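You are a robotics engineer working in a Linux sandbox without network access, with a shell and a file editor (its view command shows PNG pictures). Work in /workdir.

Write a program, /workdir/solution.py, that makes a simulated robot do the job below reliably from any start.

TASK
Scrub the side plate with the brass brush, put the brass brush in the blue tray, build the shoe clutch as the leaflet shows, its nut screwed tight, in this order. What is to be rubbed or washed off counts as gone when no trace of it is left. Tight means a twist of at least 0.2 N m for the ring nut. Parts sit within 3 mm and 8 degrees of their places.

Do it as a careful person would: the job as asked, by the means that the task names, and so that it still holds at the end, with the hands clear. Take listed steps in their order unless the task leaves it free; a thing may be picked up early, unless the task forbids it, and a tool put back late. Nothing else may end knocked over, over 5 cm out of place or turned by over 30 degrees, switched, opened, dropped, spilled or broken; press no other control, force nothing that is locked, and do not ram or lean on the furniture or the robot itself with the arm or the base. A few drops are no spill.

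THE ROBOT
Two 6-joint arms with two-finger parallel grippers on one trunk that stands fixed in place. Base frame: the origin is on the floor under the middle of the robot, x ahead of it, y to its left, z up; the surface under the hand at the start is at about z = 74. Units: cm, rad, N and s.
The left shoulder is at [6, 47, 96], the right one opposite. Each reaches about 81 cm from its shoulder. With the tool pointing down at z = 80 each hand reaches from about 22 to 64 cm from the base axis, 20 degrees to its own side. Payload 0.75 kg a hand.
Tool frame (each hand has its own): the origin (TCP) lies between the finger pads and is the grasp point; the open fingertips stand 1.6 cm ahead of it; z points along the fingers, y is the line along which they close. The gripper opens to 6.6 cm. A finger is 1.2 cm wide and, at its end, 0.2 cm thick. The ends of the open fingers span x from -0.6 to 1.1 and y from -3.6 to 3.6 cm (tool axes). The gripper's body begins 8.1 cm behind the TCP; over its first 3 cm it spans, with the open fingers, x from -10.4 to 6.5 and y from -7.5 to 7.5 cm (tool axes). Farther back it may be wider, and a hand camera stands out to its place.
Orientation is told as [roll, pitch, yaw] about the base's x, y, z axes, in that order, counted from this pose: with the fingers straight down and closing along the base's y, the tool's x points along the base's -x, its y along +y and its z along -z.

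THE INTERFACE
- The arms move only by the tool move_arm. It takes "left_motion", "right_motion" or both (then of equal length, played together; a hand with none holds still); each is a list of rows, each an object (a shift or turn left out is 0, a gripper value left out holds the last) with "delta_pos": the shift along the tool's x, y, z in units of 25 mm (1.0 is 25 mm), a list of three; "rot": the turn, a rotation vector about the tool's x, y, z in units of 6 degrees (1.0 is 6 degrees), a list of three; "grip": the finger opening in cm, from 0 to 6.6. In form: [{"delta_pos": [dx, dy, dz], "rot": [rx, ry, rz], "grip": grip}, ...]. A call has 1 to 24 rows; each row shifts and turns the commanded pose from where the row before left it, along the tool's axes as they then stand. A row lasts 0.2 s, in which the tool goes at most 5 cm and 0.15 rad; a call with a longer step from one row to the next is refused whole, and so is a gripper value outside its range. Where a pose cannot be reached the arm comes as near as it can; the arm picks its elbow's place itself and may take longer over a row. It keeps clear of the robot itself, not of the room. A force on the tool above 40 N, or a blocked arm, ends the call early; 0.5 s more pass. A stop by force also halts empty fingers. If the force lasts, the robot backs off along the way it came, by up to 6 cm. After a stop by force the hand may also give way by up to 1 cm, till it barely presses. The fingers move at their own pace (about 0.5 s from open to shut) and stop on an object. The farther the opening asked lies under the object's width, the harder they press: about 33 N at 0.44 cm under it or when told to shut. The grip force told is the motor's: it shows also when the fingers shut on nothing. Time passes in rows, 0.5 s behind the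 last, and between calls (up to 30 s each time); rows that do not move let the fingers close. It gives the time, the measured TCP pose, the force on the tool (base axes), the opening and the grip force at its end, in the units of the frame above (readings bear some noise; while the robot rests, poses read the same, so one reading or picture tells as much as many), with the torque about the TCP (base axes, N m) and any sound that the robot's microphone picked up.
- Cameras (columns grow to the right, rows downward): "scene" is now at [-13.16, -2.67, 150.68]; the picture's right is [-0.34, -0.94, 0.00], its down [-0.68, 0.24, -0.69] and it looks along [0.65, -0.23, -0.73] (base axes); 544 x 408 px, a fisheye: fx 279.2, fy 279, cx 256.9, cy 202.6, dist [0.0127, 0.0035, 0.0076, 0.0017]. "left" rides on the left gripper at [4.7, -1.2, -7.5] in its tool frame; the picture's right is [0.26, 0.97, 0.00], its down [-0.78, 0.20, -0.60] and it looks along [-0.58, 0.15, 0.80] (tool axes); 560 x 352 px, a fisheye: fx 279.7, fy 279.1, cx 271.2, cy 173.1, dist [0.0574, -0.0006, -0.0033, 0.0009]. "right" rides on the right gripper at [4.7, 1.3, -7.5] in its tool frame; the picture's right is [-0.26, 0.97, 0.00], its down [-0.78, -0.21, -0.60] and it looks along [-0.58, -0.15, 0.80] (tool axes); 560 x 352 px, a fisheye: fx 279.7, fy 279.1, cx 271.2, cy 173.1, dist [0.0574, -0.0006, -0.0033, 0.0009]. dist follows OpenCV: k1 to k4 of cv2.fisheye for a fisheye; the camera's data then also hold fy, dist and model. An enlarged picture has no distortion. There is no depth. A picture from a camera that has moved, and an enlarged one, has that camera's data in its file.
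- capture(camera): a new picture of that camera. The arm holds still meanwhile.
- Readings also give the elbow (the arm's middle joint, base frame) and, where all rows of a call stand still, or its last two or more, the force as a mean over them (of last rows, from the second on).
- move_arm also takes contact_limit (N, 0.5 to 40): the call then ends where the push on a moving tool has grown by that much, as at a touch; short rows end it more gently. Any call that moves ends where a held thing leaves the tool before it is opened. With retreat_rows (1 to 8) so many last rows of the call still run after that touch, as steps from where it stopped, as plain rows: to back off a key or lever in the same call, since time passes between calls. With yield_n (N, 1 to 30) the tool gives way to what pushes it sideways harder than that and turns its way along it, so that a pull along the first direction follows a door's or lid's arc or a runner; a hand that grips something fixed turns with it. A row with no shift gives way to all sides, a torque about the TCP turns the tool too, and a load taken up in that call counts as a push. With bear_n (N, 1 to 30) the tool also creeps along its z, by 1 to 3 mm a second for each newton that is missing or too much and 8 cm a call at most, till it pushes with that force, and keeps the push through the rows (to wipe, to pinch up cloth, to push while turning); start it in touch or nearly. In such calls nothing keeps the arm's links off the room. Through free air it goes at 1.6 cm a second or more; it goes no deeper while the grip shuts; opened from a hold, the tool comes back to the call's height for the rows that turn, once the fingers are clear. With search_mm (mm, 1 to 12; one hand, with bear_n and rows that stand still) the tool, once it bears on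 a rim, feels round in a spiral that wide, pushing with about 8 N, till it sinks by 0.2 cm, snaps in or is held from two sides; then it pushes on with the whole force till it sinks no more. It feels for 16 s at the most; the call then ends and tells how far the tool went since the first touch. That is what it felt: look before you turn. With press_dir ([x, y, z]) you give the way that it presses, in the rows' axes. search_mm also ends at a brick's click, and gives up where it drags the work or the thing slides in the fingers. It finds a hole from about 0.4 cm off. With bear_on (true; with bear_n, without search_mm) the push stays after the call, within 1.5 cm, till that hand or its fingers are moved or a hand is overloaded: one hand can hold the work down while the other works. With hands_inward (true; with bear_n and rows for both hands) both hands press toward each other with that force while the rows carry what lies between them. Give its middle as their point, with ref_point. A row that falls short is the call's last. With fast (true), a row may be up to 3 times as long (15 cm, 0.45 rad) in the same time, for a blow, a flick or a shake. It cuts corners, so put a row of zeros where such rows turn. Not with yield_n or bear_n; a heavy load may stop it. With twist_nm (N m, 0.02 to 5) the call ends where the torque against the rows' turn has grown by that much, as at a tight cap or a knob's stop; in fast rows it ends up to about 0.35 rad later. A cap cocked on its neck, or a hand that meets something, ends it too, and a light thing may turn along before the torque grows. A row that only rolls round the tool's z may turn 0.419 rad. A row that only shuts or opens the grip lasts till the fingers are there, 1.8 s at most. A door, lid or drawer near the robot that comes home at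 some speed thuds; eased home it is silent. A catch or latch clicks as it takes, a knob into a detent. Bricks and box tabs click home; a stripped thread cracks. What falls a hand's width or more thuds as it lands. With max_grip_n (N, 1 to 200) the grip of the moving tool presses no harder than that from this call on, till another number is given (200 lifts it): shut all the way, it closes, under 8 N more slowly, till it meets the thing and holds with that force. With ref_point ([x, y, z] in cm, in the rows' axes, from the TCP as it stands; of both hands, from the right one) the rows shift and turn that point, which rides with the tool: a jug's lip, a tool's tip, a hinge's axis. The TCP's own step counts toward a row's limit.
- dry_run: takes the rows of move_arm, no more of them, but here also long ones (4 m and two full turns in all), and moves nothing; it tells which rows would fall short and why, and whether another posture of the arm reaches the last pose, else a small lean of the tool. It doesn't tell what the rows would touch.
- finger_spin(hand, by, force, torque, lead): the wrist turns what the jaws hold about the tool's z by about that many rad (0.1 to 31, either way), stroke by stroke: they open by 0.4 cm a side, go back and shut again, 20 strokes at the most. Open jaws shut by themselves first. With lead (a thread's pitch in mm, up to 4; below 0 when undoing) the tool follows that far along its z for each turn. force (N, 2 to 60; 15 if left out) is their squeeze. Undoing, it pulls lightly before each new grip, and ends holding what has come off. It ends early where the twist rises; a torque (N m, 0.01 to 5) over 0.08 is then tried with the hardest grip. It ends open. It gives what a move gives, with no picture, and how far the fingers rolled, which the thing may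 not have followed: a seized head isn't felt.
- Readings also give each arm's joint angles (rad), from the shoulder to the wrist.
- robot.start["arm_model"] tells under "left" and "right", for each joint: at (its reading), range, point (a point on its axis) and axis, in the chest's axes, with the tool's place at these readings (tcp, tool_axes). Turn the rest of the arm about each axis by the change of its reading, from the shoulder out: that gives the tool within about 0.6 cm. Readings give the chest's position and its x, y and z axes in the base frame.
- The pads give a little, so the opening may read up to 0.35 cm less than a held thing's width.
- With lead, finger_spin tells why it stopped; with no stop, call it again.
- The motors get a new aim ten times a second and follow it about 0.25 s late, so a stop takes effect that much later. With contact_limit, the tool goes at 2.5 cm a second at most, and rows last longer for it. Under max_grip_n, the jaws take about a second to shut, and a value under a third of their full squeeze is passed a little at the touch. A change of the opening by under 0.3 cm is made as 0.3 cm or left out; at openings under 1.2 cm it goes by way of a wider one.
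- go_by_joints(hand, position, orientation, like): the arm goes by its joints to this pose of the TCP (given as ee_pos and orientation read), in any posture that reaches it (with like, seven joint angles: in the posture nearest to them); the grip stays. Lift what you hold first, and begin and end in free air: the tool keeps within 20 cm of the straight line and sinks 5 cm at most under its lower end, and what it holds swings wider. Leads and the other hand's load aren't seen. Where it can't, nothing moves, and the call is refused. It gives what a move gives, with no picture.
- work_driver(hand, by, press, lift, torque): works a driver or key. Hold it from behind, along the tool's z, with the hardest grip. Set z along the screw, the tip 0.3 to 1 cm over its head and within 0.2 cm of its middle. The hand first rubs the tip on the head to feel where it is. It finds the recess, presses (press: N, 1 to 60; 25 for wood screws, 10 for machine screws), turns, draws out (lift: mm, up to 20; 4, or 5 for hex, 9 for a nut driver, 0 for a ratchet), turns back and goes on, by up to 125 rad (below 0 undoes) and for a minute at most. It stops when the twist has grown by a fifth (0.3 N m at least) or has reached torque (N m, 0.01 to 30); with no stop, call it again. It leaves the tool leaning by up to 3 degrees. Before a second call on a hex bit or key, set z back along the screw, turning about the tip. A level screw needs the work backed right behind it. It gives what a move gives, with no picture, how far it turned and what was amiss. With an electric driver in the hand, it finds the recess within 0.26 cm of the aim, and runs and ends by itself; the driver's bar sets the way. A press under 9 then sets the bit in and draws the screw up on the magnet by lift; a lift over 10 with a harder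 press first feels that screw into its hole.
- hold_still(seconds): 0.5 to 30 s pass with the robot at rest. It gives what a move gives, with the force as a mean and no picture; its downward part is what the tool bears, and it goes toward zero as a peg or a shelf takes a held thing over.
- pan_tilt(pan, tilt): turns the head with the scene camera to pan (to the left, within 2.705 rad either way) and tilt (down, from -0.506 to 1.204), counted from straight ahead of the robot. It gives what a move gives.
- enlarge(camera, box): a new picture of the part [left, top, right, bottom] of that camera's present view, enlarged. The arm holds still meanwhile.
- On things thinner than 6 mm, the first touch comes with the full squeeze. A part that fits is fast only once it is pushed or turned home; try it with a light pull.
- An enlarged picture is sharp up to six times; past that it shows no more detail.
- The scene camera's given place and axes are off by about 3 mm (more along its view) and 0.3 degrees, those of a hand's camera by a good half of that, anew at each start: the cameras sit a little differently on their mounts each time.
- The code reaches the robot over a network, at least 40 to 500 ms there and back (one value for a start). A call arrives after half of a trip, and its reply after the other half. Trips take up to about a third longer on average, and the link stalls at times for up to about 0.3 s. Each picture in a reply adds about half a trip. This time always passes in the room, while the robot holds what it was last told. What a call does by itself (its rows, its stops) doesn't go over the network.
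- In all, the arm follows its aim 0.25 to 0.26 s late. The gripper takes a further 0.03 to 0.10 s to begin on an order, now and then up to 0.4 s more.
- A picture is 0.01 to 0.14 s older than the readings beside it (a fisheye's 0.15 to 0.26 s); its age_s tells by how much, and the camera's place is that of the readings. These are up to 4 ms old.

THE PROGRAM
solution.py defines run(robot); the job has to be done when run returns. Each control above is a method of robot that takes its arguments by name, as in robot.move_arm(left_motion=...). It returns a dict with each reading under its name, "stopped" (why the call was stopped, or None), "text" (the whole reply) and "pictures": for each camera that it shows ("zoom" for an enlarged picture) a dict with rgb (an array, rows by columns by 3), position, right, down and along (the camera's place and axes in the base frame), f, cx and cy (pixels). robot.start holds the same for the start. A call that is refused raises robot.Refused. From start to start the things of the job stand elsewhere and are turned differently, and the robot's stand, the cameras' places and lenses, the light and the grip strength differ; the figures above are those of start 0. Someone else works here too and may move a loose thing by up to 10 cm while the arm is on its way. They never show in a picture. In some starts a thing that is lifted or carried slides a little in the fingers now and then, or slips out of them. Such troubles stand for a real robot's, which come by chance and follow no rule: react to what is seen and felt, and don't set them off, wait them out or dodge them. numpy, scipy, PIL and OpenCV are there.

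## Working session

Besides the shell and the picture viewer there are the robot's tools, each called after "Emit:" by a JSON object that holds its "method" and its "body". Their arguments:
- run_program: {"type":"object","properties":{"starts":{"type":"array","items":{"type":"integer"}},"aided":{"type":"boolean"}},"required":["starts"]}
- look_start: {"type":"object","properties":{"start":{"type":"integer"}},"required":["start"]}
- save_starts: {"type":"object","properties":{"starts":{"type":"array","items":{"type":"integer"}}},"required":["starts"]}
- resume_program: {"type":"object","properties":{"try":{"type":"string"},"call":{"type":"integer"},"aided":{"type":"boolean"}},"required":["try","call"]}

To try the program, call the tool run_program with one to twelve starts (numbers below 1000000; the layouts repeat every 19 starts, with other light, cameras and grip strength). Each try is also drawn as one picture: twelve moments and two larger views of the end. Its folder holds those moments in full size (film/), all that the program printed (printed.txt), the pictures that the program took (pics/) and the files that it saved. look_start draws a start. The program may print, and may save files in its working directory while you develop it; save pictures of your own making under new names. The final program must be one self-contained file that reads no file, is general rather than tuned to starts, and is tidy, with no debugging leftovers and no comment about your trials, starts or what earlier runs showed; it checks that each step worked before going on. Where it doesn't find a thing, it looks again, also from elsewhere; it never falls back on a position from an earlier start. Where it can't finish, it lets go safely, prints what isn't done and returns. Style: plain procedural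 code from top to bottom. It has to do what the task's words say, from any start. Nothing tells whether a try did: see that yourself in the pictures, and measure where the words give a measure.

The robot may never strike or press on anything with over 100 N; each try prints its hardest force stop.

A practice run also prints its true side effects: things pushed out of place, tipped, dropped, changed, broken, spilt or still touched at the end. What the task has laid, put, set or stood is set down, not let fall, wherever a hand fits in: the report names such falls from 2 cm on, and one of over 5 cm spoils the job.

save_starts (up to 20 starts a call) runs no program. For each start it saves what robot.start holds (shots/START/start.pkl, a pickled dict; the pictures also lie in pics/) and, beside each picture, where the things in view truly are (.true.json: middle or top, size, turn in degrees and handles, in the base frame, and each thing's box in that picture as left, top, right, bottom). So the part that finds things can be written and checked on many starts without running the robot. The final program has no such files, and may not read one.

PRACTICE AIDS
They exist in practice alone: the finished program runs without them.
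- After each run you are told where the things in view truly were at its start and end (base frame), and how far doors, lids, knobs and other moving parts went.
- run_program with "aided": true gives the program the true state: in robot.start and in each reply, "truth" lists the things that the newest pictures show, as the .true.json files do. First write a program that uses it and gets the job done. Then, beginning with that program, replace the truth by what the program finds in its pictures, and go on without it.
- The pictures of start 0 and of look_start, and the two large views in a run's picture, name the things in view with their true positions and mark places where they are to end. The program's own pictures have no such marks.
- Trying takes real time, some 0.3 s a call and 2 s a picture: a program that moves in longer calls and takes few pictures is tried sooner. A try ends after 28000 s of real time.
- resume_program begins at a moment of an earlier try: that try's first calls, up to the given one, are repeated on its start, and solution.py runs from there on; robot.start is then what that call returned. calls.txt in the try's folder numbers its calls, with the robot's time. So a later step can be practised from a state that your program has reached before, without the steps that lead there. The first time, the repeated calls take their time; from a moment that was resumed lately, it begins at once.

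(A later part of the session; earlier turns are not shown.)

```bash
cd /workdir && cat src/a_base.py src/b_shapes.py
```

```text
"""Scrub the side plate, put the brush in its tray and build the shoe clutch.

Parts are found by fitting the edges of their shapes to enlarged pictures. The hand cameras also
tell where the soft arms truly are, so every grasp and every fit is steered by sight.
Lengths are in cm; poses are 4 x 4 matrices in the base frame unless their name says otherwise.
"""
import contextlib
import itertools

import cv2
import numpy as np
from scipy.spatial.transform import Rotation

TABLE_Z = 74.0
BOARD_Z = TABLE_Z + 1.2
HANDS = ("left", "right")
UP = np.array([0.0, 0.0, 1.0])
TOOL_DOWN = np.diag([-1.0, 1.0, -1.0])
rad = np.radians
norm = np.linalg.norm


class Failed(Exception):
    """A step did not work; the message tells what was seen or felt."""


# ---------------------------------------------------------------- geometry

def turn(vector):
    return cv2.Rodrigues(np.asarray(vector, float))[0]


def turn_vector(matrix):
    return Rotation.from_matrix(matrix[:3, :3]).as_rotvec()


def rot_x(angle):
    return turn([angle, 0, 0])


def rot_y(angle):
    return turn([0, angle, 0])


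def rot_z(angle):
    return turn([0, 0, angle])


def frame(position=(0, 0, 0), axes=np.eye(3)):
    pose = np.eye(4)
    pose[:3, :3], pose[:3, 3] = axes, position
    return pose


def inverse(pose):
    return frame(-pose[:3, :3].T @ pose[:3, 3], pose[:3, :3].T)


def apply(pose, points):
    return np.asarray(points, float) @ pose[:3, :3].T + pose[:3, 3]


def shifted(pose, shift):
    return frame(pose[:3, 3] + shift, pose[:3, :3])


def raised_by(poses, height):
    return frame(height * UP) @ poses


def backed_off(tools, distance):
    return tools @ frame(-distance * UP)


def turned_about(pose, point, vector):
    rotation = turn(vector)
    return frame(point + rotation @ (pose[:3, 3] - point), rotation @ pose[:3, :3])


def yaw_of(pose):
    return np.arctan2(pose[1, 0], pose[0, 0])


def lean_of(pose):
    return np.arccos(np.clip(pose[2, 2], -1, 1))


def wrap(angle, period=2 * np.pi):
    return (angle + period / 2) % period - period / 2


def unit(vector):
    return vector / max(norm(vector), 1e-9)


def polar(radius, degrees, z=0.0):
    return np.array([radius * np.cos(rad(degrees)), radius * np.sin(rad(degrees)), z])


def turn_between(a, b):
    """The shortest rotation vector that takes the unit vector a to b."""
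    axis = np.cross(a, b)
    return unit(axis) * np.arctan2(norm(axis), a @ b)


# ---------------------------------------------------------------- the shapes of the things
# An edge is a table of points with their tangents. A solid is an upright ring sector
# (x, y, inner radius, outer radius, first angle, last angle, bottom, top) or a box (low, high).

def arc(centre, radius, first=0, last=360, step=0.2):
    count = max(10, int(radius * rad(last - first) / step))
    a = rad(first + (last - first) * (np.arange(count) + 0.5) / count)
    ring = np.c_[np.cos(a), np.sin(a), 0 * a]
    return np.c_[np.asarray(centre) + radius * ring, np.cross(UP, ring)]


def line(start, end, step=0.2):
    start, end = np.asarray(start, float), np.asarray(end, float)
    count = max(2, int(norm(end - start) / step))
    along = (np.arange(count)[:, None] + 0.5) / count
    return np.c_[start + along * (end - start), np.tile(unit(end - start), (count, 1))]


def rectangle(x0, x1, y0, y1, z, step=0.4):
    corners = [(x0, y0, z), (x1, y0, z), (x1, y1, z), (x0, y1, z)]
    return np.vstack([line(corners[i - 1], corners[i], step) for i in range(4)])


def rod(centre, radius, bottom, top):
    return (centre[0], centre[1], 0.0, radius, -180, 180, bottom, top)


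def shape(name, edges, middle, radius, rings=(), boxes=(), rods=(), period=None):
    """rods are solids whose outlines count as edges; period is the turn that looks the same."""
    rings, skin = list(rings) + list(rods), [np.zeros((0, 6))]
    for x, y, inner, outer, first, last, bottom, top in rings:
        skin += [arc((x, y, z), r, first, last, 0.8) for r in (inner, outer) if r
                 for z in np.linspace(bottom, top, 2 + (top - bottom > 1))]
    skin = [np.vstack(skin)[:, :3]] + [list(itertools.product(*zip(*box))) for box in boxes]
    return dict(name=name, edges=np.vstack(edges), middle=np.array(middle, float), radius=radius, rings=rings,
                boxes=list(boxes), rods=list(rods), period=period, skin=np.vstack(skin))


PIN_CIRCLE, PIN_TOP, DISC_TOP, SHAFT_TOP = 3.5, 5.6, 3.3, 9.8
SHOE_HEIGHT, NUT_HEIGHT, DRUM_HEIGHT = 1.5, 1.2, 4.8
O = np.zeros(3)


def holder_shape():
    edges = [rectangle(-6.94, 6.94, -6.94, 6.94, 1.34, 0.7), arc(DISC_TOP * UP, 4.89, step=0.3),
             arc(3.0 * UP, 4.89, step=0.6), arc(3.4 * UP, 1.29), arc(8.04 * UP, 0.84),
             arc(SHAFT_TOP * UP, 0.5)]
    rods = [rod(O, 0.843, 3.4, 8.0), rod(O, 0.585, 8.2, 9.7)]
    for place in (0, 120, 240):
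        for angle, radius, top, tip, bevel in ((0, 0.393, PIN_TOP, 0.267, 0.2), (72, 0.288, 4.6, 0.192, 0.15)):
            foot = polar(PIN_CIRCLE, place + angle)
            edges += [arc(foot + top * UP, tip), arc(foot + DISC_TOP * UP, radius)]
            rods.append(rod(foot, radius, DISC_TOP, top - bevel))
    return shape("holder", edges, (0, 0, 4), 8.0, [rod(O, 4.89, 3.0, DISC_TOP), rod(O, 1.8, 1.4, 3.0)],
                 [((-6.94, -6.94, -1), (6.94, 6.94, 1.34))], rods)


def shoe_shape():
    top, inner, outer = SHOE_HEIGHT, 2.443, 4.602
    edges = [arc(1.4 * UP, 4.895, 8, 88), arc(0.1 * UP, 4.895, 8, 88, 0.4), arc(O, outer, -15, 8, 0.4)]
    for z in (0, top):
        edges += [arc(z * UP, inner, -15, 90, 0.15), arc(polar(PIN_CIRCLE, 0, z), 0.424, step=0.13),
                  arc(polar(PIN_CIRCLE, 72, z), 0.345, step=0.13)]
        edges += [line(polar(inner, a, z), polar(outer, a, z), 0.15) for a in (-15.08, 90)]
    edges += [arc(top * UP, outer, -15, 90)]
    edges += [line(polar(r, a), polar(r, a, top), 0.15) for r in (inner, outer) for a in (-15.08, 90)]
    return shape("shoe", edges, polar(3.3, 38, top / 2), 3.8,
                 [(0, 0, inner, outer, -15.08, 90, 0, top), (0, 0, 4.5, 4.895, 8, 88, 0.1, 1.4)])


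def plate_shape():
    edges = [arc(0.2 * UP, 4.8, step=0.25), arc(O, 4.8, step=0.5), arc(0.2 * UP, 1.87, step=0.15), arc(O, 1.87, step=0.3)]
    edges += [arc(polar(PIN_CIRCLE, a, 0.2), 0.43, step=0.1) for a in (0, 120, 240)]
    rings = [(0, 0, inner, outer, -180, 180, 0, 0.2) for inner, outer in ((1.87, 3.8), (3.2, 4.8))]
    return shape("plate", edges, (0, 0, 0.1), 5.0, rings, period=rad(120))


def drum_shape():
    edges = [arc(2.69 * UP, 5.4, step=0.3), arc(O, 5.4, step=0.3), arc(DRUM_HEIGHT * UP, 0.864, step=0.1)]
    return shape("drum", edges, (0, 0, 2.8), 6.0, rods=[rod(O, 5.4, 0, 2.69), rod(O, 2.0, 2.69, DRUM_HEIGHT)], period=0)


def nut_shape():
    edges = [arc(z * UP, r, step=0.1) for z in (0, NUT_HEIGHT) for r in (1.405, 0.631)]
    return shape("nut", edges, (0, 0, NUT_HEIGHT / 2), 1.9, rods=[rod(O, 1.405, 0, NUT_HEIGHT)], period=0)


def brush_shape():
    """Its hulls are the corners of its orange pieces."""
    outline = [(-8.5, 0.31), (-7, 0.68), (-4, 0.8), (-0.5, 0.6), (1.5, 0.49), (4.2, 0.62), (8.5, 0.64)]
    edges, boxes = [], [((-7.3, -0.71, 2.0), (-0.68, 0.71, 3.02)), ((4.6, -0.5, 0), (8.1, 0.5, 1.33))]
    hulls = [list(itertools.product((-7.35, -0.62), (-0.72, 0.72), (2.0, 3.04)))]
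    for (x0, w0), (x1, w1) in zip(outline, outline[1:]):
        boxes.append(((x0, -min(w0, w1), 1.33), (x1, min(w0, w1), 2.03)))
        hulls.append([(x, side * w, z) for x, w in ((x0, w0), (x1, w1)) for side in (-1, 1) for z in (1.33, 2.03)])
        for side, z in itertools.product((-1, 1), (1.33,) if -8 < x0 < -1 else (1.33, 2.03)):
            edges.append(line((x0, side * w0, z), (x1, side * w1, z), 0.2))
    for x, width, bottom, top in ((-8.5, 0.31, 1.33, 2.03), (8.5, 0.64, 1.33, 2.03), (-7.35, 0.71, 2.2, 2.9), (-0.63, 0.71, 2.2, 2.9)):
        edges += [line((x, side * width, bottom), (x, side * width, top), 0.12) for side in (-1, 1)]
        edges += [line((x, -width, z), (x, width, z), 0.12) for z in ((bottom, top) if top < 2.5 else (3.04,))]
    edges += [line((-7.1, y, 3.02), (-0.9, y, 3.02), 0.3) for y in (-0.71, 0.71)]
    return dict(shape("brush", edges, (0, 0, 1.9), 9.0, boxes=boxes), hulls=np.array(hulls))


def tray_shape():
    edges = [rectangle(-10.2, 10.2, -3.35, 3.35, z) for z in (0.1, 1.75)] + [rectangle(-9.95, 9.95, -3.1, 3.1, 0.45)]
    boxes = [((-10.2, -3.35, 0), (10.2, 3.35, 0.4))]
    boxes += [((x, -3.35, 0), (x + 0.25, 3.35, 1.75)) for x in (-10.2, 9.95)]
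    boxes += [((-10.2, y, 0), (10.2, y + 0.25, 1.75)) for y in (-3.35, 3.1)]
    hulls = np.array([list(itertools.product((-10.2, 10.2), (-3.35, 3.35), (0, 1.75)))])
    return dict(shape("tray", edges, (0, 0, 0.9), 11.0, boxes=boxes, period=np.pi), hulls=hulls)


def board_shape():
    """The board with its brush rest and the plate's posts, on the table."""
    posts = [rod(PLATE_STAND + polar(PIN_CIRCLE, a), 0.7, -1, PLATE_STAND[2]) for a in (-90, 30, 150)]
    boxes = [((-16, -26, -9), (16, 26, 0)), ((-22.5, -70, -9), (60, 70, -1.2)), ((-12.2, 2.5, 0), (-8.8, 4.5, 1.33))]
    return shape("board", [rectangle(-16, 16, -26, 26, 0, 1.0)], O, 99.0, posts, boxes)


def surroundings_shape():
    """Where the leaflet stands behind the board and the basket to its left."""
    return shape("surroundings", [line(O, UP)], O, 99.0, boxes=[((19.5, -70, -2), (60, 70, 27)), ((3, 27.5, -2), (60, 70, 12))])


def finger_shape(opening):
    """The outlines of the finger ends as the hand camera sees them, in the tool's frame."""
    edges = []
    for side in (-1, 1):
        ends = [(-0.205, 0.02, 1.66), (0.757, 0.02, 1.66), (-1.5, 0.37, -2), (0.757, 0.29, 1.66), (1.51, 1.82, -2)]
        a, b, c, d, e = (np.array(ends) + [0, opening / 2, 0]) * [1, side, 1]
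        edges += [line(a, b, 0.06)[1:-1], line(a, c, 0.15)[1:], line(d, e, 0.15)[1:]]
    return shape("fingers", edges, UP, 5.0)


def hand_shape(opening):
    """A gripper as an obstacle, in its tool's frame."""
    half = opening / 2
    spans = [(-0.7, 1.1, half + 0.9, 0, 1.66), (-1.8, 1.7, half + 2.1, -3, 0), (-3, 2.5, half + 2.9, -6.3, -3),
             (-3.2, 3, 6.3, -8.1, -6.3), (-3, 3, 7.5, -11, -8.1), (-10.4, 6.5, 2.6, -13, -6.9), (-3.5, 3.5, 4, -22, -11)]
    return shape("hand", [line(O, UP)], -8 * UP, 16.0, boxes=[((x0, -y, z0), (x1, y, z1)) for x0, x1, y, z0, z1 in spans])


HOLES = {"shoe": [polar(PIN_CIRCLE, 0), polar(PIN_CIRCLE, 72)], "plate": [polar(PIN_CIRCLE, a) for a in (0, 120, 240)],
         "drum": [O], "nut": [O]}
PLATE_STAND = np.array([-9.8, 14.6, 1.4])
HOLDER, SHOE, PLATE, DRUM, NUT = holder_shape(), shoe_shape(), plate_shape(), drum_shape(), nut_shape()
BRUSH, TRAY, BOARD, SURROUNDINGS = brush_shape(), tray_shape(), board_shape(), surroundings_shape()


def clearance(thing, points):
    """The distance of points (in the thing's own frame) from its surface; below zero inside."""
    x, y, z = points[..., 0], points[..., 1], points[..., 2]
    nearest = np.full(x.shape, np.inf)
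    for cx, cy, inner, outer, first, last, bottom, top in thing["rings"]:
        r = np.hypot(x - cx, y - cy)
        gap = np.maximum(r - outer, np.maximum(bottom - z, z - top))
        if inner:
            gap = np.maximum(gap, inner - r)
        if last - first < 360:
            beyond = np.abs(wrap(np.arctan2(y - cy, x - cx) - rad(first + last) / 2)) - rad(last - first) / 2
            gap = np.maximum(gap, r * np.sin(np.minimum(beyond, np.pi / 2)))
        nearest = np.minimum(nearest, gap)
    for low, high in thing["boxes"]:
        nearest = np.minimum(nearest, np.maximum(low - points, points - high).max(-1))
    return nearest
```

```bash
cd /workdir && cat src/d_arm.py src/f_plan.py
```

```text
# ---------------------------------------------------------------- the arms
# An arm has three poses: the one sent, the one read, and the true one. Friction keeps each joint's
# reading within a band around what was sent; the hand camera tells how the true pose lies from it.

SHOULDERS = {"left": np.array([6.0, 47.0, 96.0]), "right": np.array([6.0, -47.0, 96.0])}
UPPER_ARM, FOREARM, WRIST_TO_TCP = 30.594, 30.0, 20.0
JOINT_LOW = np.array([-2.5, -1.0, 0.45, -2.3, 0.25, -3.02])
JOINT_HIGH = np.array([2.5, 1.41, 2.7, 2.3, 2.17, 3.02])
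FRICTION_BAND = np.array([5.5, 30, 16, 8, 12, 8]) / 1000
RUN_UP = np.array([8, 14, 10, 18, 14, 18]) / 1000
TRUNK_FRONT = 12.0  # the wrists stay ahead of this
LIFTING_REACH = 52.0  # farther out, a shoulder can hold the drum and lower it, but not raise it
OPEN = 6.6
arms = {}
world = {}  # name -> (shape, pose) of everything on the bench or in a hand
built = {}  # name -> (shape, pose in the holder's frame) of the parts that are fitted


def other(hand):
    return HANDS[hand == "left"]


def hand_with(name):
    return next((hand for hand in HANDS if arms[hand]["holds"] == name), None)


def joints_for(hand, poses):
    """The six joint angles for a pose or a stack of poses; the elbow is straight beyond reach."""
    wrist = poses[..., :3, 3] - WRIST_TO_TCP * poses[..., :3, 2] - SHOULDERS[hand]
    x, y, z = np.moveaxis(wrist, -1, 0)
    waist = np.arctan2(y, x)
    elbow = np.arccos(np.clip((x * x + y * y + z * z - UPPER_ARM ** 2 - FOREARM ** 2) / (2 * UPPER_ARM * FOREARM), -1, 1))
    shoulder = np.arctan2(np.hypot(x, y), z) - np.arctan2(FOREARM * np.sin(elbow), UPPER_ARM + FOREARM * np.cos(elbow))
    slope = shoulder + elbow
    along = np.stack([np.sin(slope) * np.cos(waist), np.sin(slope) * np.sin(waist), np.cos(slope)], -1)
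    side = np.stack([-np.sin(waist), np.cos(waist), 0 * waist], -1)
    m = np.stack([np.cross(side, along), side, along], -2) @ poses[..., :3, :3]
    return np.stack([waist, shoulder, elbow, np.arctan2(m[..., 1, 2], m[..., 0, 2]),
                     np.arccos(np.clip(m[..., 2, 2], -1, 1)), np.arctan2(m[..., 2, 1], -m[..., 2, 0])], -1)


def pose_for(hand, joints):
    waist, shoulder, elbow, roll, pitch, spin = joints
    upper = rot_z(waist) @ rot_y(shoulder)
    lower = upper @ rot_y(elbow)
    axes = lower @ rot_z(roll) @ rot_y(pitch) @ rot_z(spin)
    return frame(SHOULDERS[hand] + UPPER_ARM * upper[:, 2] + FOREARM * lower[:, 2] + WRIST_TO_TCP * axes[:, 2], axes)


def as_read(hand, poses):
    """What the arm reads when its tool truly is at these poses."""
    read = np.array(poses)
    read[..., :3, :3] = arms[hand]["twist"].T @ read[..., :3, :3]
    read[..., :3, 3] -= arms[hand]["offset"]
    return read


def as_true(hand, read):
    return frame(read[:3, 3] + arms[hand]["offset"], arms[hand]["twist"] @ read[:3, :3])


def tool_pose(hand):
    return as_true(hand, arms[hand]["read"])


def hand_as_thing(hand):
    return hand_shape(arms[hand]["width"]), tool_pose(hand)


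def carry_along(hand):
    name = arms[hand]["holds"]
    if name:
        world[name] = (world[name][0], tool_pose(hand) @ arms[hand]["in_hand"])


def correct_hand(hand, true_pose):
    read = arms[hand]["read"]
    twist = Rotation.from_matrix(true_pose[:3, :3] @ read[:3, :3].T).as_matrix()
    arms[hand].update(offset=true_pose[:3, 3] - read[:3, 3], twist=twist)
    carry_along(hand)


def joint_room(hand, poses, bend=0.0):
    """How far (rad) the tightest joint is from its limit at these true poses; below zero beyond it.

    bend is how much more than its least the elbow is to stay bent."""
    joints = joints_for(hand, as_read(hand, poses))
    room = np.minimum(joints - JOINT_LOW - [0, 0, bend, 0, 0, 0], JOINT_HIGH - joints) * [1, 2.5, 0.5, 1, 1, 1]
    return np.minimum(room.min(-1), (backed_off(poses, WRIST_TO_TCP)[..., 0, 3] - TRUNK_FRONT) / 16)


def strain(hand, tools):
    """How far the middle of the hand is beyond the reach at which the shoulder can raise the drum."""
    return norm((backed_off(tools, WRIST_TO_TCP / 2)[..., :3, 3] - SHOULDERS[hand])[..., :2], axis=-1) - LIFTING_REACH


def bears_drum(hand):
    return arms[hand]["holds"] == "drum" and world["drum"][1][2, 3] > BOARD_Z + 1


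def take_readings(reply):
    for hand, arm in arms.items():
        axes = Rotation.from_euler("xyz", reply[hand + "_orientation"]).as_matrix() @ TOOL_DOWN
        arm.update(read=frame(reply[hand + "_ee_pos"], axes), width=reply[hand + "_grip_width"], torque=reply[hand + "_torque"])
    return reply


def wake_arms(robot):
    for hand in HANDS:
        arms[hand] = dict(twist=np.eye(3), offset=np.zeros(3), holds=None, tried=[], stop="", calibration=0.5,
                          band=FRICTION_BAND, way=np.ones(6), lag=-FRICTION_BAND / 3)
    take_readings(robot.start)
    for hand, arm in arms.items():
        picture = robot.start["pictures"].get(hand) or robot.capture(camera=hand)["pictures"][hand]
        arm.update(sent=arm["read"], lens=picture, mount=inverse(arm["read"]) @ camera_pose(picture))
        calibrate_camera(hand, picture)


def calibrate_camera(hand, picture):
    """Place a hand's camera on its mount by the fingers that it shows."""
    arm = arms[hand]
    pose, quality = refine(picture, finger_shape(arm["width"]), arm["read"], (), (8, 6, 5, 4, 3, 2, 2), (0.3, 0.0003))
    if quality > arm["calibration"]:
        arm.update(mount=inverse(pose) @ camera_pose(picture), calibration=quality)


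def between(start, end, share):
    step = turn_vector(inverse(start) @ end)
    return frame(start[:3, 3] + share * (end[:3, 3] - start[:3, 3]), start[:3, :3] @ turn(share * step))


def rows_between(start, end, stride=4.5, swing=0.14):
    step = inverse(start) @ end
    return int(max(1, np.ceil(norm(step[:3, 3]) / stride), np.ceil(norm(turn_vector(step)) / swing)))


def send(robot, hand, waypoints, **options):
    """Play waypoints (pose, opening or None) as rows. Gives whether all of them were played."""
    arm, rows = arms[hand], []
    last, pace = arm["sent"], 0.35 if arm["holds"] == "drum" else 1.0
    for pose, opening in waypoints:
        count, start = rows_between(last, pose, 4.9 * pace, 0.148 * pace), last
        for k in range(1, count + 1):
            here = between(start, pose, k / count)
            step, last = inverse(last) @ here, here
            row = dict(delta_pos=(step[:3, 3] / 2.5).tolist(), rot=(turn_vector(step) / rad(6)).tolist())
            rows.append((row if opening is None else dict(row, grip=float(np.clip(opening, 0, OPEN))), here))
    for part in np.array_split(np.arange(len(rows)), -(-len(rows) // 24)):
        reply = take_readings(robot.move_arm(**{hand + "_motion": [rows[k][0] for k in part]}, **options))
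        carry_along(hand)
        arm["stop"] = reply["stopped"] or ("out of reach" if "out of reach" in reply["text"] else "")
        if arm["stop"]:
            arm["sent"] = arm["read"]
            return False
        arm["sent"] = rows[part[-1]][1]
    return True


def follow(robot, hand, path, opening=None, **options):
    """Lead the tool through true poses, sending each joint ahead by its friction. Gives whether it got there."""
    arm, waypoints = arms[hand], []
    last = joints_for(hand, arm["read"])
    lag = last - joints_for(hand, arm["sent"])
    for pose, joints in zip(path, joints_for(hand, as_read(hand, np.array(path)))):
        if bears_drum(hand) and strain(hand, pose) > 0:
            joints[1] = max(joints[1], last[1])
        moves = np.abs(joints - last) > 0.0004
        way = np.where(moves, np.sign(joints - last), arm["way"])
        arm.update(lag=arm["lag"] - (way != arm["way"]) * way * arm["band"], way=way)
        new_lag = np.where(moves, arm["lag"], lag)
        if not waypoints and np.abs(new_lag - lag).max() > 0.008:
            waypoints.append((pose_for(hand, last - new_lag), opening))
        lag, last = new_lag, np.where(moves, joints, last)
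        waypoints.append((pose_for(hand, last - lag), opening))
    return send(robot, hand, waypoints, **options)


def has_lost_load(hand):
    return bool(arms[hand]["holds"]) and arms[hand]["width"] < 0.6


def check_load(hand):
    if has_lost_load(hand):
        raise Failed(f"the {arms[hand]['holds']} has slipped out of the {hand} hand")


def move(robot, hand, path, opening=None):
    """Follow a path through free air, and learn the friction from where the joints come to rest."""
    arm = arms[hand]
    way, lag, start = arm["way"], arm["lag"], joints_for(hand, arm["read"])
    got_there = follow(robot, hand, path, opening)
    check_load(hand)
    if not got_there:
        raise Failed(f"the {hand} arm did not get through: {arm['stop']}")
    end = joints_for(hand, arm["read"])
    arm["lag"] = end - joints_for(hand, arm["sent"])
    turned_back = (way != arm["way"]) & (np.abs(end - start) > 0.001) & (np.abs(end - start).max() < 0.15)
    seen = np.clip(np.abs(arm["lag"] - lag), 0.6 * FRICTION_BAND, 1.5 * FRICTION_BAND)
    arm["band"] = np.where(turned_back, 0.6 * arm["band"] + 0.4 * seen, arm["band"])


def settle(robot, hand, tool, onward=-UP):
    """Come to a pose with each joint turning the way it will go on, so that friction and play repeat."""
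    here, further = joints_for(hand, as_read(hand, np.array([tool, shifted(tool, onward)])))
    way = np.where(np.abs(further - here) > 0.003, np.sign(further - here), arms[hand]["way"])
    start = as_true(hand, pose_for(hand, here - way * RUN_UP - 0.3 * (further - here)))
    move(robot, hand, straight(tool_pose(hand), start) + [between(start, tool, share) for share in (0, 0.5, 0.85, 1)])


def set_grip(robot, hand, opening):
    send(robot, hand, [(arms[hand]["sent"], opening)])


def straight(start, end, stride=1.5):
    """Poses along a straight line, slowing toward its end."""
    count = rows_between(start, end, stride, 0.08)
    return [between(start, end, 1 - (1 - k / count) ** 1.3) for k in range(1, count + 1)]


def by_joints(hand, start, end):
    """Poses along the even turning of all joints, easing out at the end."""
    first, last = joints_for(hand, as_read(hand, np.array([start, end])))
    shares = np.linspace(0, 1, 40)
    poses = [pose_for(hand, first + share * (last - first)) for share in shares]
    steps = [inverse(a) @ b for a, b in zip(poses, poses[1:])]
    rows = np.r_[0, np.cumsum([max(norm(s[:3, 3]) / 4.2, norm(turn_vector(s)) / 0.135, 1e-4) for s in steps])]
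    marks = np.linspace(0, rows[-1], int(rows[-1]) + 2)
    marks = np.r_[marks[1:-1], 0.25 * marks[-2] + 0.75 * marks[-1], marks[-1]]
    return [as_true(hand, pose_for(hand, first + share * (last - first))) for share in np.interp(marks, rows, shares)]


def zoom(robot, camera, lens, point, radius):
    """An enlarged picture of what lies within radius of a point; lens is the camera's whole view."""
    height, width = lens["rgb"].shape[:2]
    half = np.clip(radius * lens["f"] / norm(point - lens["position"]), 45, height / 2)
    u, v = np.clip(project(lens, point), half, [width - half, height - half])
    box = [int(u - half), int(v - half), int(u + half), int(v + half)]
    return seen_from(robot.enlarge(camera=camera, box=box)["pictures"]["zoom"], camera_pose(lens))


def tool_axes(heading, pitch, flipped=False):
    """Fingers down, then swung out along heading by pitch; the camera faces back unless flipped."""
    return rot_z(heading) @ rot_y(-pitch) @ TOOL_DOWN @ rot_z(np.pi * flipped)


def bearing(hand, point):
    return np.arctan2(point[1] - SHOULDERS[hand][1], point[0] - SHOULDERS[hand][0])


def park_pose(hand):
    point = np.array([28.0, 44.0 if hand == "left" else -44.0, 98.0])
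    return frame(point, tool_axes(bearing(hand, point), 0))


# ---------------------------------------------------------------- choosing grasps and ways
# A grasp is the tool's pose in the thing's frame before and after it shuts, the width between the pads, and a cost.

TIP = np.array([0.28, 0.0, 1.66])  # the middle between the fingertips, in the tool's frame
STAND_OFF = 4.5
BRISTLES = np.array([6.35, 0.0, 0.0])
chance = np.random.default_rng(0)


def finger_points(opening):
    """Points on the two fingers, in the tool's frame."""
    points = []
    for back in (0, 0.5, 1.1, 1.8, 2.5, 3.1, 3.7, 4.3, 4.9, 5.7, 6.6):
        xs = np.linspace(-0.205 - 0.36 * back, 0.757 + 0.21 * back, 3 + int(0.7 * back))
        points += [(x, opening / 2 + min(0.29 + 0.42 * back, 2.8), TIP[2] - back) for x in xs]
        points += [(x, opening / 2 + 0.02 + 0.096 * back, TIP[2] - back) for x in xs[[0, -1]]]
    return np.array([points, np.array(points) * [1, -1, 1]])


def body_points():
    """Points on the gripper's body, its camera and its camera bracket."""
    boxes = [((-3, 3, 4), (-7.5, 7.5, 8), (-11, -8.1, 2)), ((-10.4, -4.8, 4), (-2.6, 2.6, 3), (-13, -8.1, 2)),
             ((4.3, 6.5, 2), (-2.6, 2.6, 3), (-11, -8.1, 2)), ((3.6, 5.6, 2), (-2.4, 2.4, 3), (-6.9, -6.9, 1)),
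             ((-3.2, 2.6, 3), (-6.3, 6.3, 6), (-6.3, -6.3, 1)), ((-3.5, 3.5, 2), (-4, 4, 2), (-20, -14, 3))]
    return np.vstack([list(itertools.product(*(np.linspace(*span) for span in box))) for box in boxes])


BODY = body_points()
PAD_CORNERS = [(-1.5, 0, -2), (-0.205, 0, 1.66), (0.757, 0, 1.66), (1.51, 0, -2)]
PAD = np.vstack([line(a, b, 0.05)[:, :3] for a, b in zip(PAD_CORNERS, PAD_CORNERS[1:])])


def placed(poses, points):
    """The same points in each of a stack of poses."""
    return np.einsum("nij,kj->nki", poses[:, :3, :3], points) + poses[:, None, :3, 3]


def hand_gaps(tools, opening, things):
    """For each tool pose, the least gap between the things and the fingers, and the body."""
    fingers = gap_to(things, placed(tools, finger_points(opening).reshape(-1, 3))).min(1)
    return fingers, gap_to(things, placed(tools, BODY)).min(1)


def pinches(point, closing, width, pitches, cost=0.0):
    """Grasps from above with the pads on either side of a point, swung about the closing line by the pitches."""
    for pitch, flip in itertools.product(rad(pitches), (1, -1)):
        z = turn(pitch * closing) @ -UP
        axes = np.c_[np.cross(flip * closing, z), flip * closing, z]
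        tip = point + 0.6 * np.sin(pitch) * np.cross(UP, closing)
        yield frame(tip - axes @ TIP, axes), width, cost + 0.25 * np.sin(pitch) ** 2 + 0.1 * (axes[2, 0] > 0.1)


def wall_pinches(angle, inner, outer, top, depth, lean, pitches, cost=0.0):
    """Grasps across a curved wall, so deep below its top, with the hand leaning outward to clear the shaft.

    The inner pad bears on the wall with both its edges, so the wall centres itself on that chord."""
    outward, ahead = polar(1, angle), polar(1, angle + 90)
    for pose, _, total in pinches(O, outward, 0, pitches, cost):
        pad = apply(pose, PAD)
        rise = top - depth - pad[:, 2].min()
        span = pad[pad[:, 2] + rise < top] @ ahead
        chord = np.sqrt(inner ** 2 - np.ptp(span) ** 2 / 4)
        pose = shifted(pose, (chord + outer) / 2 * outward - (span.min() + span.max()) / 2 * ahead + rise * UP)
< truncated lines 318-329 >
...poses), width=np.array(widths), cost=np.array(costs), dip=np.full(len(costs), dip))


def with_leaning(grasps, more, rolls):
    """The grasps, and more with the hand leaning across the brush; as the fingers shut, the brush rolls into line."""
    for roll in rolls:
        poses = np.array([turned_about(pose, apply(pose, TIP) + 0.2 * UP, [rad(roll), 0, 0]) for pose in more["pose"]])
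        leaning = dict(more, pose=poses, cost=more["cost"] + abs(roll) / 100)
        grasps = {key: np.concatenate([grasps[key], leaning[key]]) for key in grasps}
    return grasps


def some(grasps, which):
    return {key: values[which] for key, values in grasps.items()}


def both_ways(*pitches):
    return sorted({sign * pitch for pitch in pitches for sign in (1, -1)})


def plate_grasps(lean):
    """The thin plate stays between the pads only if they are upright and not swung far. They go beside a pin."""
    return grasp_table(wall_pinches(a, 1.87, 4.8, 0.2, 0.62, lean, both_ways(pitch), abs(pitch - 28) / 14)
                       for a in range(0, 360, 4) if a % 120 > 92 for pitch in (24, 28, 32, 37, 42))


PLATE_LEAN, PLATE_TIP = 2, 10  # the plate is tipped to go on, so that the inner finger clears the shaft
ELBOW_BEND = {"drum": 0.35, "plate": -0.1}
SWINGS = both_ways(0, 12, 24, 33, 40, 47, 54)
ALL_ROUND = SWINGS + both_ways(60, 120, 130, 140, 150, 165, 180)
ACROSS = polar(1, 90)
GRASPS = {
    "shoe": grasp_table(wall_pinches(a, 2.443, 4.895, SHOE_HEIGHT, 0.75, 5, SWINGS, abs(a - 38) / 150) for a in range(20, 66, 9)),
    "plate": dict(plate_grasps(PLATE_LEAN), pose_at_goal=plate_grasps(PLATE_LEAN + PLATE_TIP)["pose"]),
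    "drum": grasp_table(pinches(3.45 * UP, polar(1, a), 4.0, SWINGS + both_ways(60)) for a in range(0, 180, 10)),
    "nut": grasp_table(pinches(0.62 * UP, polar(1, a), 2.81, ALL_ROUND) for a in range(0, 180, 10)),
    "brush": grasp_table([pinches([-5.5, 0, 2.0], ACROSS, 1.6, SWINGS, 0.1), pinches([-2, 0, 2.0], ACROSS, 1.6, SWINGS),
                          pinches(BRISTLES + 1.15 * UP, ACROSS, 1.3, SWINGS, 0.25)]),
}
SCRUBBING_GRASP = some(grasp_table([pinches(BRISTLES + 1.15 * UP, ACROSS, 1.3, [-5])]), [0])
FLAT_PLATE_GRASPS = grasp_table([wall_pinches(a, 1.87, 4.8, 0.2, 0.02, 0, SWINGS) for a in range(0, 360, 20)], 0.6)
GRASPS_FOR_PASSING = {
    "brush": with_leaning(grasp_table(when_turned(way, pinches(way @ [x, 0, 2.2] - 0.25 * UP, ACROSS, 1.7, SWINGS))
                                      for way in WAYS_TO_LIE["brush"][1:] for x in (-5.5, -2)), GRASPS["brush"], both_ways(0, 14, 22, 30)),
    "shoe": grasp_table([when_turned(OVERTURNED, wall_pinches(-a, 2.443, 4.895, 0, 0.7, 0, SWINGS)) for a in (15, 38, 65)]
                        + [when_turned(way, pinches(way @ polar(3.6, a, 0.75), ACROSS, 1.5, SWINGS))
                           for way in WAYS_TO_LIE["shoe"][2:] for a in (0, 12, 65, 78)]),
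}


def opening_for(width):
    return min(OPEN, width + 1.5)


def reach_ease(hand, name, tools, rise):
    """1 where the arm has room to spare at these poses, above and behind them; below 0 where it has none."""
    rooms = [joint_room(hand, poses, ELBOW_BEND.get(name, 0))
             for poses in (tools, raised_by(tools, rise), backed_off(tools, STAND_OFF))]
    most = 1 - 0.035 * np.maximum(strain(hand, tools), 0) * (name == "drum")
    return np.where(tools[..., 2, 2] < -0.45, np.minimum(np.min(rooms, 0) / 0.25, most), -9)


def grasp_ease(hand, name, poses, grasps, rise=2.0, play=None):
    """As reach_ease, for grasps of a thing at these poses, counting also the room around the hand.

    A pose of the tool that has been tried in vain counts for less."""
    tools = poses @ grasps["pose"]
    ease = reach_ease(hand, name, tools, rise)
    for width in np.unique(grasps["width"]):
        which = np.flatnonzero((ease > -0.3) & (grasps["width"] == width))
        if len(which):
            things = things_near(tools[which, :3, 3].mean(0), 20 + np.ptp(tools[which, :3, 3], axis=0).max(), but=[name])
            opening = opening_for(width) if play is None else width + play
            fingers, body = hand_gaps(tools[which], opening, things)
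            behind = hand_gaps(backed_off(tools[which], 2.0), opening, things)[0]
            ease[which] = np.min([ease[which], (np.minimum(fingers, behind) - 0.03) / 0.22, (body - 0.3) / 1.2], 0)
    for tried in arms[hand]["tried"]:
        change = inverse(tried) @ tools
        ease[(ease > 0) & (norm(change[:, :3, 3], axis=1) < 2.5) & (np.trace(change, axis1=1, axis2=2) > 3.85)] *= 0.65
    return ease


def goal_options(name, goals, grasps, rise, hands):
    """For each hand, the ease of each grasp at the goal that suits it best, and that goal's number."""
    options, grasps = {}, dict(grasps, pose=grasps.get("pose_at_goal", grasps["pose"]))
    for hand in hands:
        eases = np.array([reach_ease(hand, name, goal @ grasps["pose"], rise) for goal in goals])
        for k in range(len(goals)):
            worthwhile = (eases[k] > -0.3) & (eases[k] >= np.sort(eases, 0)[-min(3, len(goals))])
            eases[k, ~worthwhile] = -9
            eases[k, worthwhile] = grasp_ease(hand, name, goals[k], some(grasps, worthwhile), rise, 0.15)
        options[hand] = (eases.max(0), eases.argmax(0))
    return options


def free_spots(name):
    """Upright poses of a thing on the board or on the table to its left, well clear of the other things.

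    The plate can be taken well only from its posts. To be turned over, the nut is stood on its rim."""
    thing = world[name][0]
    if thing is PLATE:
        return np.array([pose_of("board") @ frame(PLATE_STAND, rot_z(rad(yaw))) for yaw in range(0, 360, 15)])
    lying = rot_y(rad(-5.5)) if thing is BRUSH else UPRIGHT
    turns = [rot_z(rad(yaw)) @ lying for yaw in range(0, 360, 90 if thing["period"] == 0 else 15)]
    if thing is NUT and lean_of(pose_of(name)) > rad(60):
        turns += [rot_z(rad(yaw)) @ rot_x(np.pi / 2) for yaw in range(0, 360, 20)]
    lifts = [-((thing["skin"] - thing["middle"]) @ axes[2]).min() for axes in turns]
    others = things_near(O, np.inf, but=[name, "board"]) + [(dict(BOARD, boxes=BOARD["boxes"][2:]), pose_of("board"))]
    found = []
    for low, high, z in (((-15, -25), (15, 25), 0.0), ((-21, 27.5), (1, 41), TABLE_Z - BOARD_Z)):
        spots = np.array([posed_at(thing, np.array([x, y, z + lift]), axes) for x in np.arange(low[0] + 2, high[0], 2.5)
                          for y in np.arange(low[1] + 3, high[1], 2.5) for axes, lift in zip(turns, lifts)])
        points = placed(spots, thing["skin"][::1 + len(thing["skin"]) // 40])
        inside = ((points[..., :2] > low) & (points[..., :2] < high)).all((1, 2))
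        points[..., 2] = 1.2
        found += list(pose_of("board") @ spots[inside][gap_to(others, apply(pose_of("board"), points[inside])).min(1) > 1.8])
    return np.array(found)


def plan_move(name, goals, final_grasps, rise, hands=HANDS, detours=2):
    """The next move that brings a thing to one of the goals, by way of free spots if need be.

    Gives (merit, hand, grasp, pose to bring it to, whether that is a goal)."""
    finals = goal_options(name, goals, final_grasps, rise, hands)
    plans = [(-9, None, None, None, False)]
    for hand, (ease, goal) in finals.items():
        usable = np.flatnonzero(ease > -0.3)
        grasps = some(final_grasps, usable)
        both = np.minimum(ease[usable], grasp_ease(hand, name, pose_of(name), grasps))
        merits = np.where(both > 0, both + 0.45, 3 * both) - grasps["cost"]
        plans += [(merits[k], hand, some(grasps, k), goals[goal[usable[k]]], True) for k in np.argsort(-merits)[:1]]
    if max(plan[0] for plan in plans) < (0.0 if name == "plate" else 0.95):
        plans += plans_by_spot(name, finals, final_grasps, detours)
    return max(plans, key=lambda plan: plan[0])


def plans_by_spot(name, finals, final_grasps, detours):
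    """Moves that set a thing down where one of the final grasps can take it."""
    spots, grasps = free_spots(name), FLAT_PLATE_GRASPS if name == "plate" else GRASPS[world[name][0]["name"]]

    def best_few(hand, table, ease):
        return [(hand, table, k, ease[k]) for k in np.argsort(table["cost"] - ease)[:24] if ease[k] > -0.2]

    def best_at_spots(options):
        merits = np.array([np.minimum(ease, reach_ease(hand, name, spots @ table["pose"][k], 2.0)) - table["cost"][k]
                           for hand, table, k, ease in options])
        return merits.max(0), [options[k] for k in merits.argmax(0)]

    def merit_at(spot, hand, table, k, ease):
        return min(ease, grasp_ease(hand, name, spot, some(table, [k]))[0]) - table["cost"][k]

    firsts = [o for hand in HANDS for o in best_few(hand, grasps, grasp_ease(hand, name, pose_of(name), grasps))]
    seconds = [o for hand, (ease, _) in finals.items() for o in best_few(hand, final_grasps, ease)]
    if not (firsts and seconds and len(spots)):
        return []
    (first_merit, first), (second_merit, second) = best_at_spots(firsts), best_at_spots(seconds)
    way = 0.002 * norm(spots[:, :3, 3] - pose_of(name)[:3, 3], axis=1)
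    plans = []
    for s in np.argsort(way - np.minimum(first_merit, second_merit) - 0.2 * (first_merit + second_merit))[:60]:
        merits, (hand, table, k, _) = (merit_at(spots[s], *first[s]), merit_at(spots[s], *second[s])), first[s]
        plans.append((0.8 * min(merits) + 0.2 * max(merits) - way[s], hand, some(table, k), spots[s], False))
    if detours > 1 and max(plan[0] for plan in plans) < 0.3:
        good = [s for s in np.argsort(-second_merit)[:300:10] if merit_at(spots[s], *second[s]) > 0.4]
        if good:
            merit, hand, grasp, spot, _ = plan_move(name, spots[good], grasps, 2.0, HANDS, 1)
            plans.append((min(merit, 1) - 0.4, hand, grasp, spot, False))
    return plans


def plan_hand_over(name, goals, final_grasps, rise, hands):
    """How one hand can take a thing that lies on its side or far off, and hold it out for the other to take the right way.

    Gives (merit, (giver, its grasp, the pose to hold the thing in, the taker's grasp), the goal for that or None)."""
    thing, plans = world[name][0], [(-9, None, None)]
    gives, plain = GRASPS_FOR_PASSING[thing["name"]], GRASPS[thing["name"]]
    points = apply(pose_of("board"), chance.uniform([-14, -14, 9], [-3, 14, 18], (4000, 3)))
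    poses = np.array([posed_at(thing, *pair) for pair in zip(points, Rotation.from_quat(chance.normal(size=(4000, 4))).as_matrix())])
    things, finals = things_near(O, np.inf, but=[name]), goal_options(name, goals, final_grasps, rise, hands)

    def holding_ease(hand, grasp):
        tools = poses @ grasp["held"]
        room = np.minimum(joint_room(hand, tools), joint_room(hand, backed_off(tools, 6)))
        own_side = 0.25 - np.sign(SHOULDERS[hand][1]) * tools[:, 1, 2]
        return np.min([room / 0.3, own_side / 0.6, (0.4 - tools[:, 2, 2]) / 0.6, np.ones(len(tools))], 0)

    def best_few(table, merits, aims):
        return [(merits[k], some(table, k), aims[k]) for k in np.argsort(-merits)[:16] if merits[k] > -0.8]

    for giver, taker in (HANDS, HANDS[::-1]):
        takes = best_few(plain, 0.6 - plain["cost"], [None] * len(plain["cost"]))
        if taker in finals:
            takes += best_few(final_grasps, finals[taker][0] + 0.2 - final_grasps["cost"], np.array(goals)[finals[taker][1]])
        eases = [holding_ease(taker, take) for _, take, _ in takes]
        for first, give, _ in best_few(gives, grasp_ease(giver, name, pose_of(name), gives) - gives["cost"], gives["cost"]):
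            giving = holding_ease(giver, give) - 0.02 * (points[:, 2] - BOARD_Z)
            for (second, take, goal), ease in zip(takes, eases):
                tools = np.array([backed_off(take["pose"], distance) for distance in (0, 2, 5)])
                fingers, body = hand_gaps(tools, opening_for(take["width"]), [(hand_shape(give["width"] + 1), give["held"])])
                apart = min(fingers.min() / 0.5, (body.min() - 0.8) / 1.5, 1)
                for s in np.argsort(-np.minimum(giving, ease))[:4 * int(apart > 0)]:
                    clear = min(gaps.min() for gaps in hand_gaps(poses[s] @ np.array([give["held"], *tools]), 4, things)) / 3
                    merits = (first, second, apart, giving[s], ease[s], min(clear, 1))
                    plans.append((0.7 * min(merits) + 0.3 * np.mean(merits), (giver, give, poses[s], take), goal))
    return max(plans, key=lambda plan: plan[0])


def raised(hand, pose, z):
    """The pose lifted to height z, and drawn toward the shoulder as far as the arm needs."""
    if z <= pose[2, 3]:
        return pose
    pose = raised_by(pose, z - pose[2, 3])
    for _ in range(20):
        if joints_for(hand, as_read(hand, pose))[2] < 0.75:
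            pose = shifted(pose, polar(-0.5, np.degrees(bearing(hand, pose[:3, 3]))))
    return pose


def hand_points(hand, opening=None):
    """Points on the hand and on its load, in the tool's frame."""
    arm = arms[hand]
    load = [apply(arm["in_hand"], world[arm["holds"]][0]["skin"])] if arm["holds"] else []
    return np.vstack([BODY, *finger_points(opening or arm["width"]), *load])


def travel(robot, hand, goal, opening=None):
    """Go to a true pose by the lowest way that keeps the hand and its load clear of everything."""
    start, points = tool_pose(hand), hand_points(hand, opening)
    things, best = things_near(O, np.inf, but=[arms[hand]["holds"]]) + [hand_as_thing(other(hand))], (-np.inf, None)
    for back, z in itertools.product((0, 9), (0, 83, 87, 91, 95, 100)):
        ends = [backed_off(end, back) if joint_room(hand, backed_off(end, back)) > 0 else end for end in (start, goal)]
        corners = [start, *(raised(hand, end, z) for end in ends), goal]
        path = [pose for a, b in zip(corners, corners[1:]) if not np.allclose(a, b) for pose in by_joints(hand, a, b)] or [goal]
        poses = np.array([start] + [between(a, b, share) for a, b in zip([start] + path, path) for share in (0.33, 0.67, 1)])
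        gaps = gap_to(things, placed(poses, points)).min(1)
        wanted = np.minimum(*(gaps[end] + 0.25 * norm(poses[:, :3, 3] - poses[end, :3, 3], axis=1) for end in (0, -1)))
        climbs = np.maximum(-np.diff(joints_for(hand, as_read(hand, poses))[:, 1]), 0) * (strain(hand, poses[1:]) > 0)
        spare = (gaps - np.minimum(wanted, 2.5)).min() - 50 * climbs.sum() * bears_drum(hand)
        best = max(best, (spare - 0.005 * z - 0.02 * back, path), key=lambda way: way[0])
        if spare > -0.3:
            break
    move(robot, hand, best[1], opening)


def is_parked(hand):
    return norm(tool_pose(hand)[:3, 3] - park_pose(hand)[:3, 3]) < 4


def park(robot, hand):
    """Take a hand out of the way, and forget an error of its arm that is too large to be true."""
    if not is_parked(hand):
        travel(robot, hand, park_pose(hand))
    if norm(turn_vector(arms[hand]["twist"])) > rad(9) or norm(arms[hand]["offset"]) > 3:
        correct_hand(hand, arms[hand]["read"])
```

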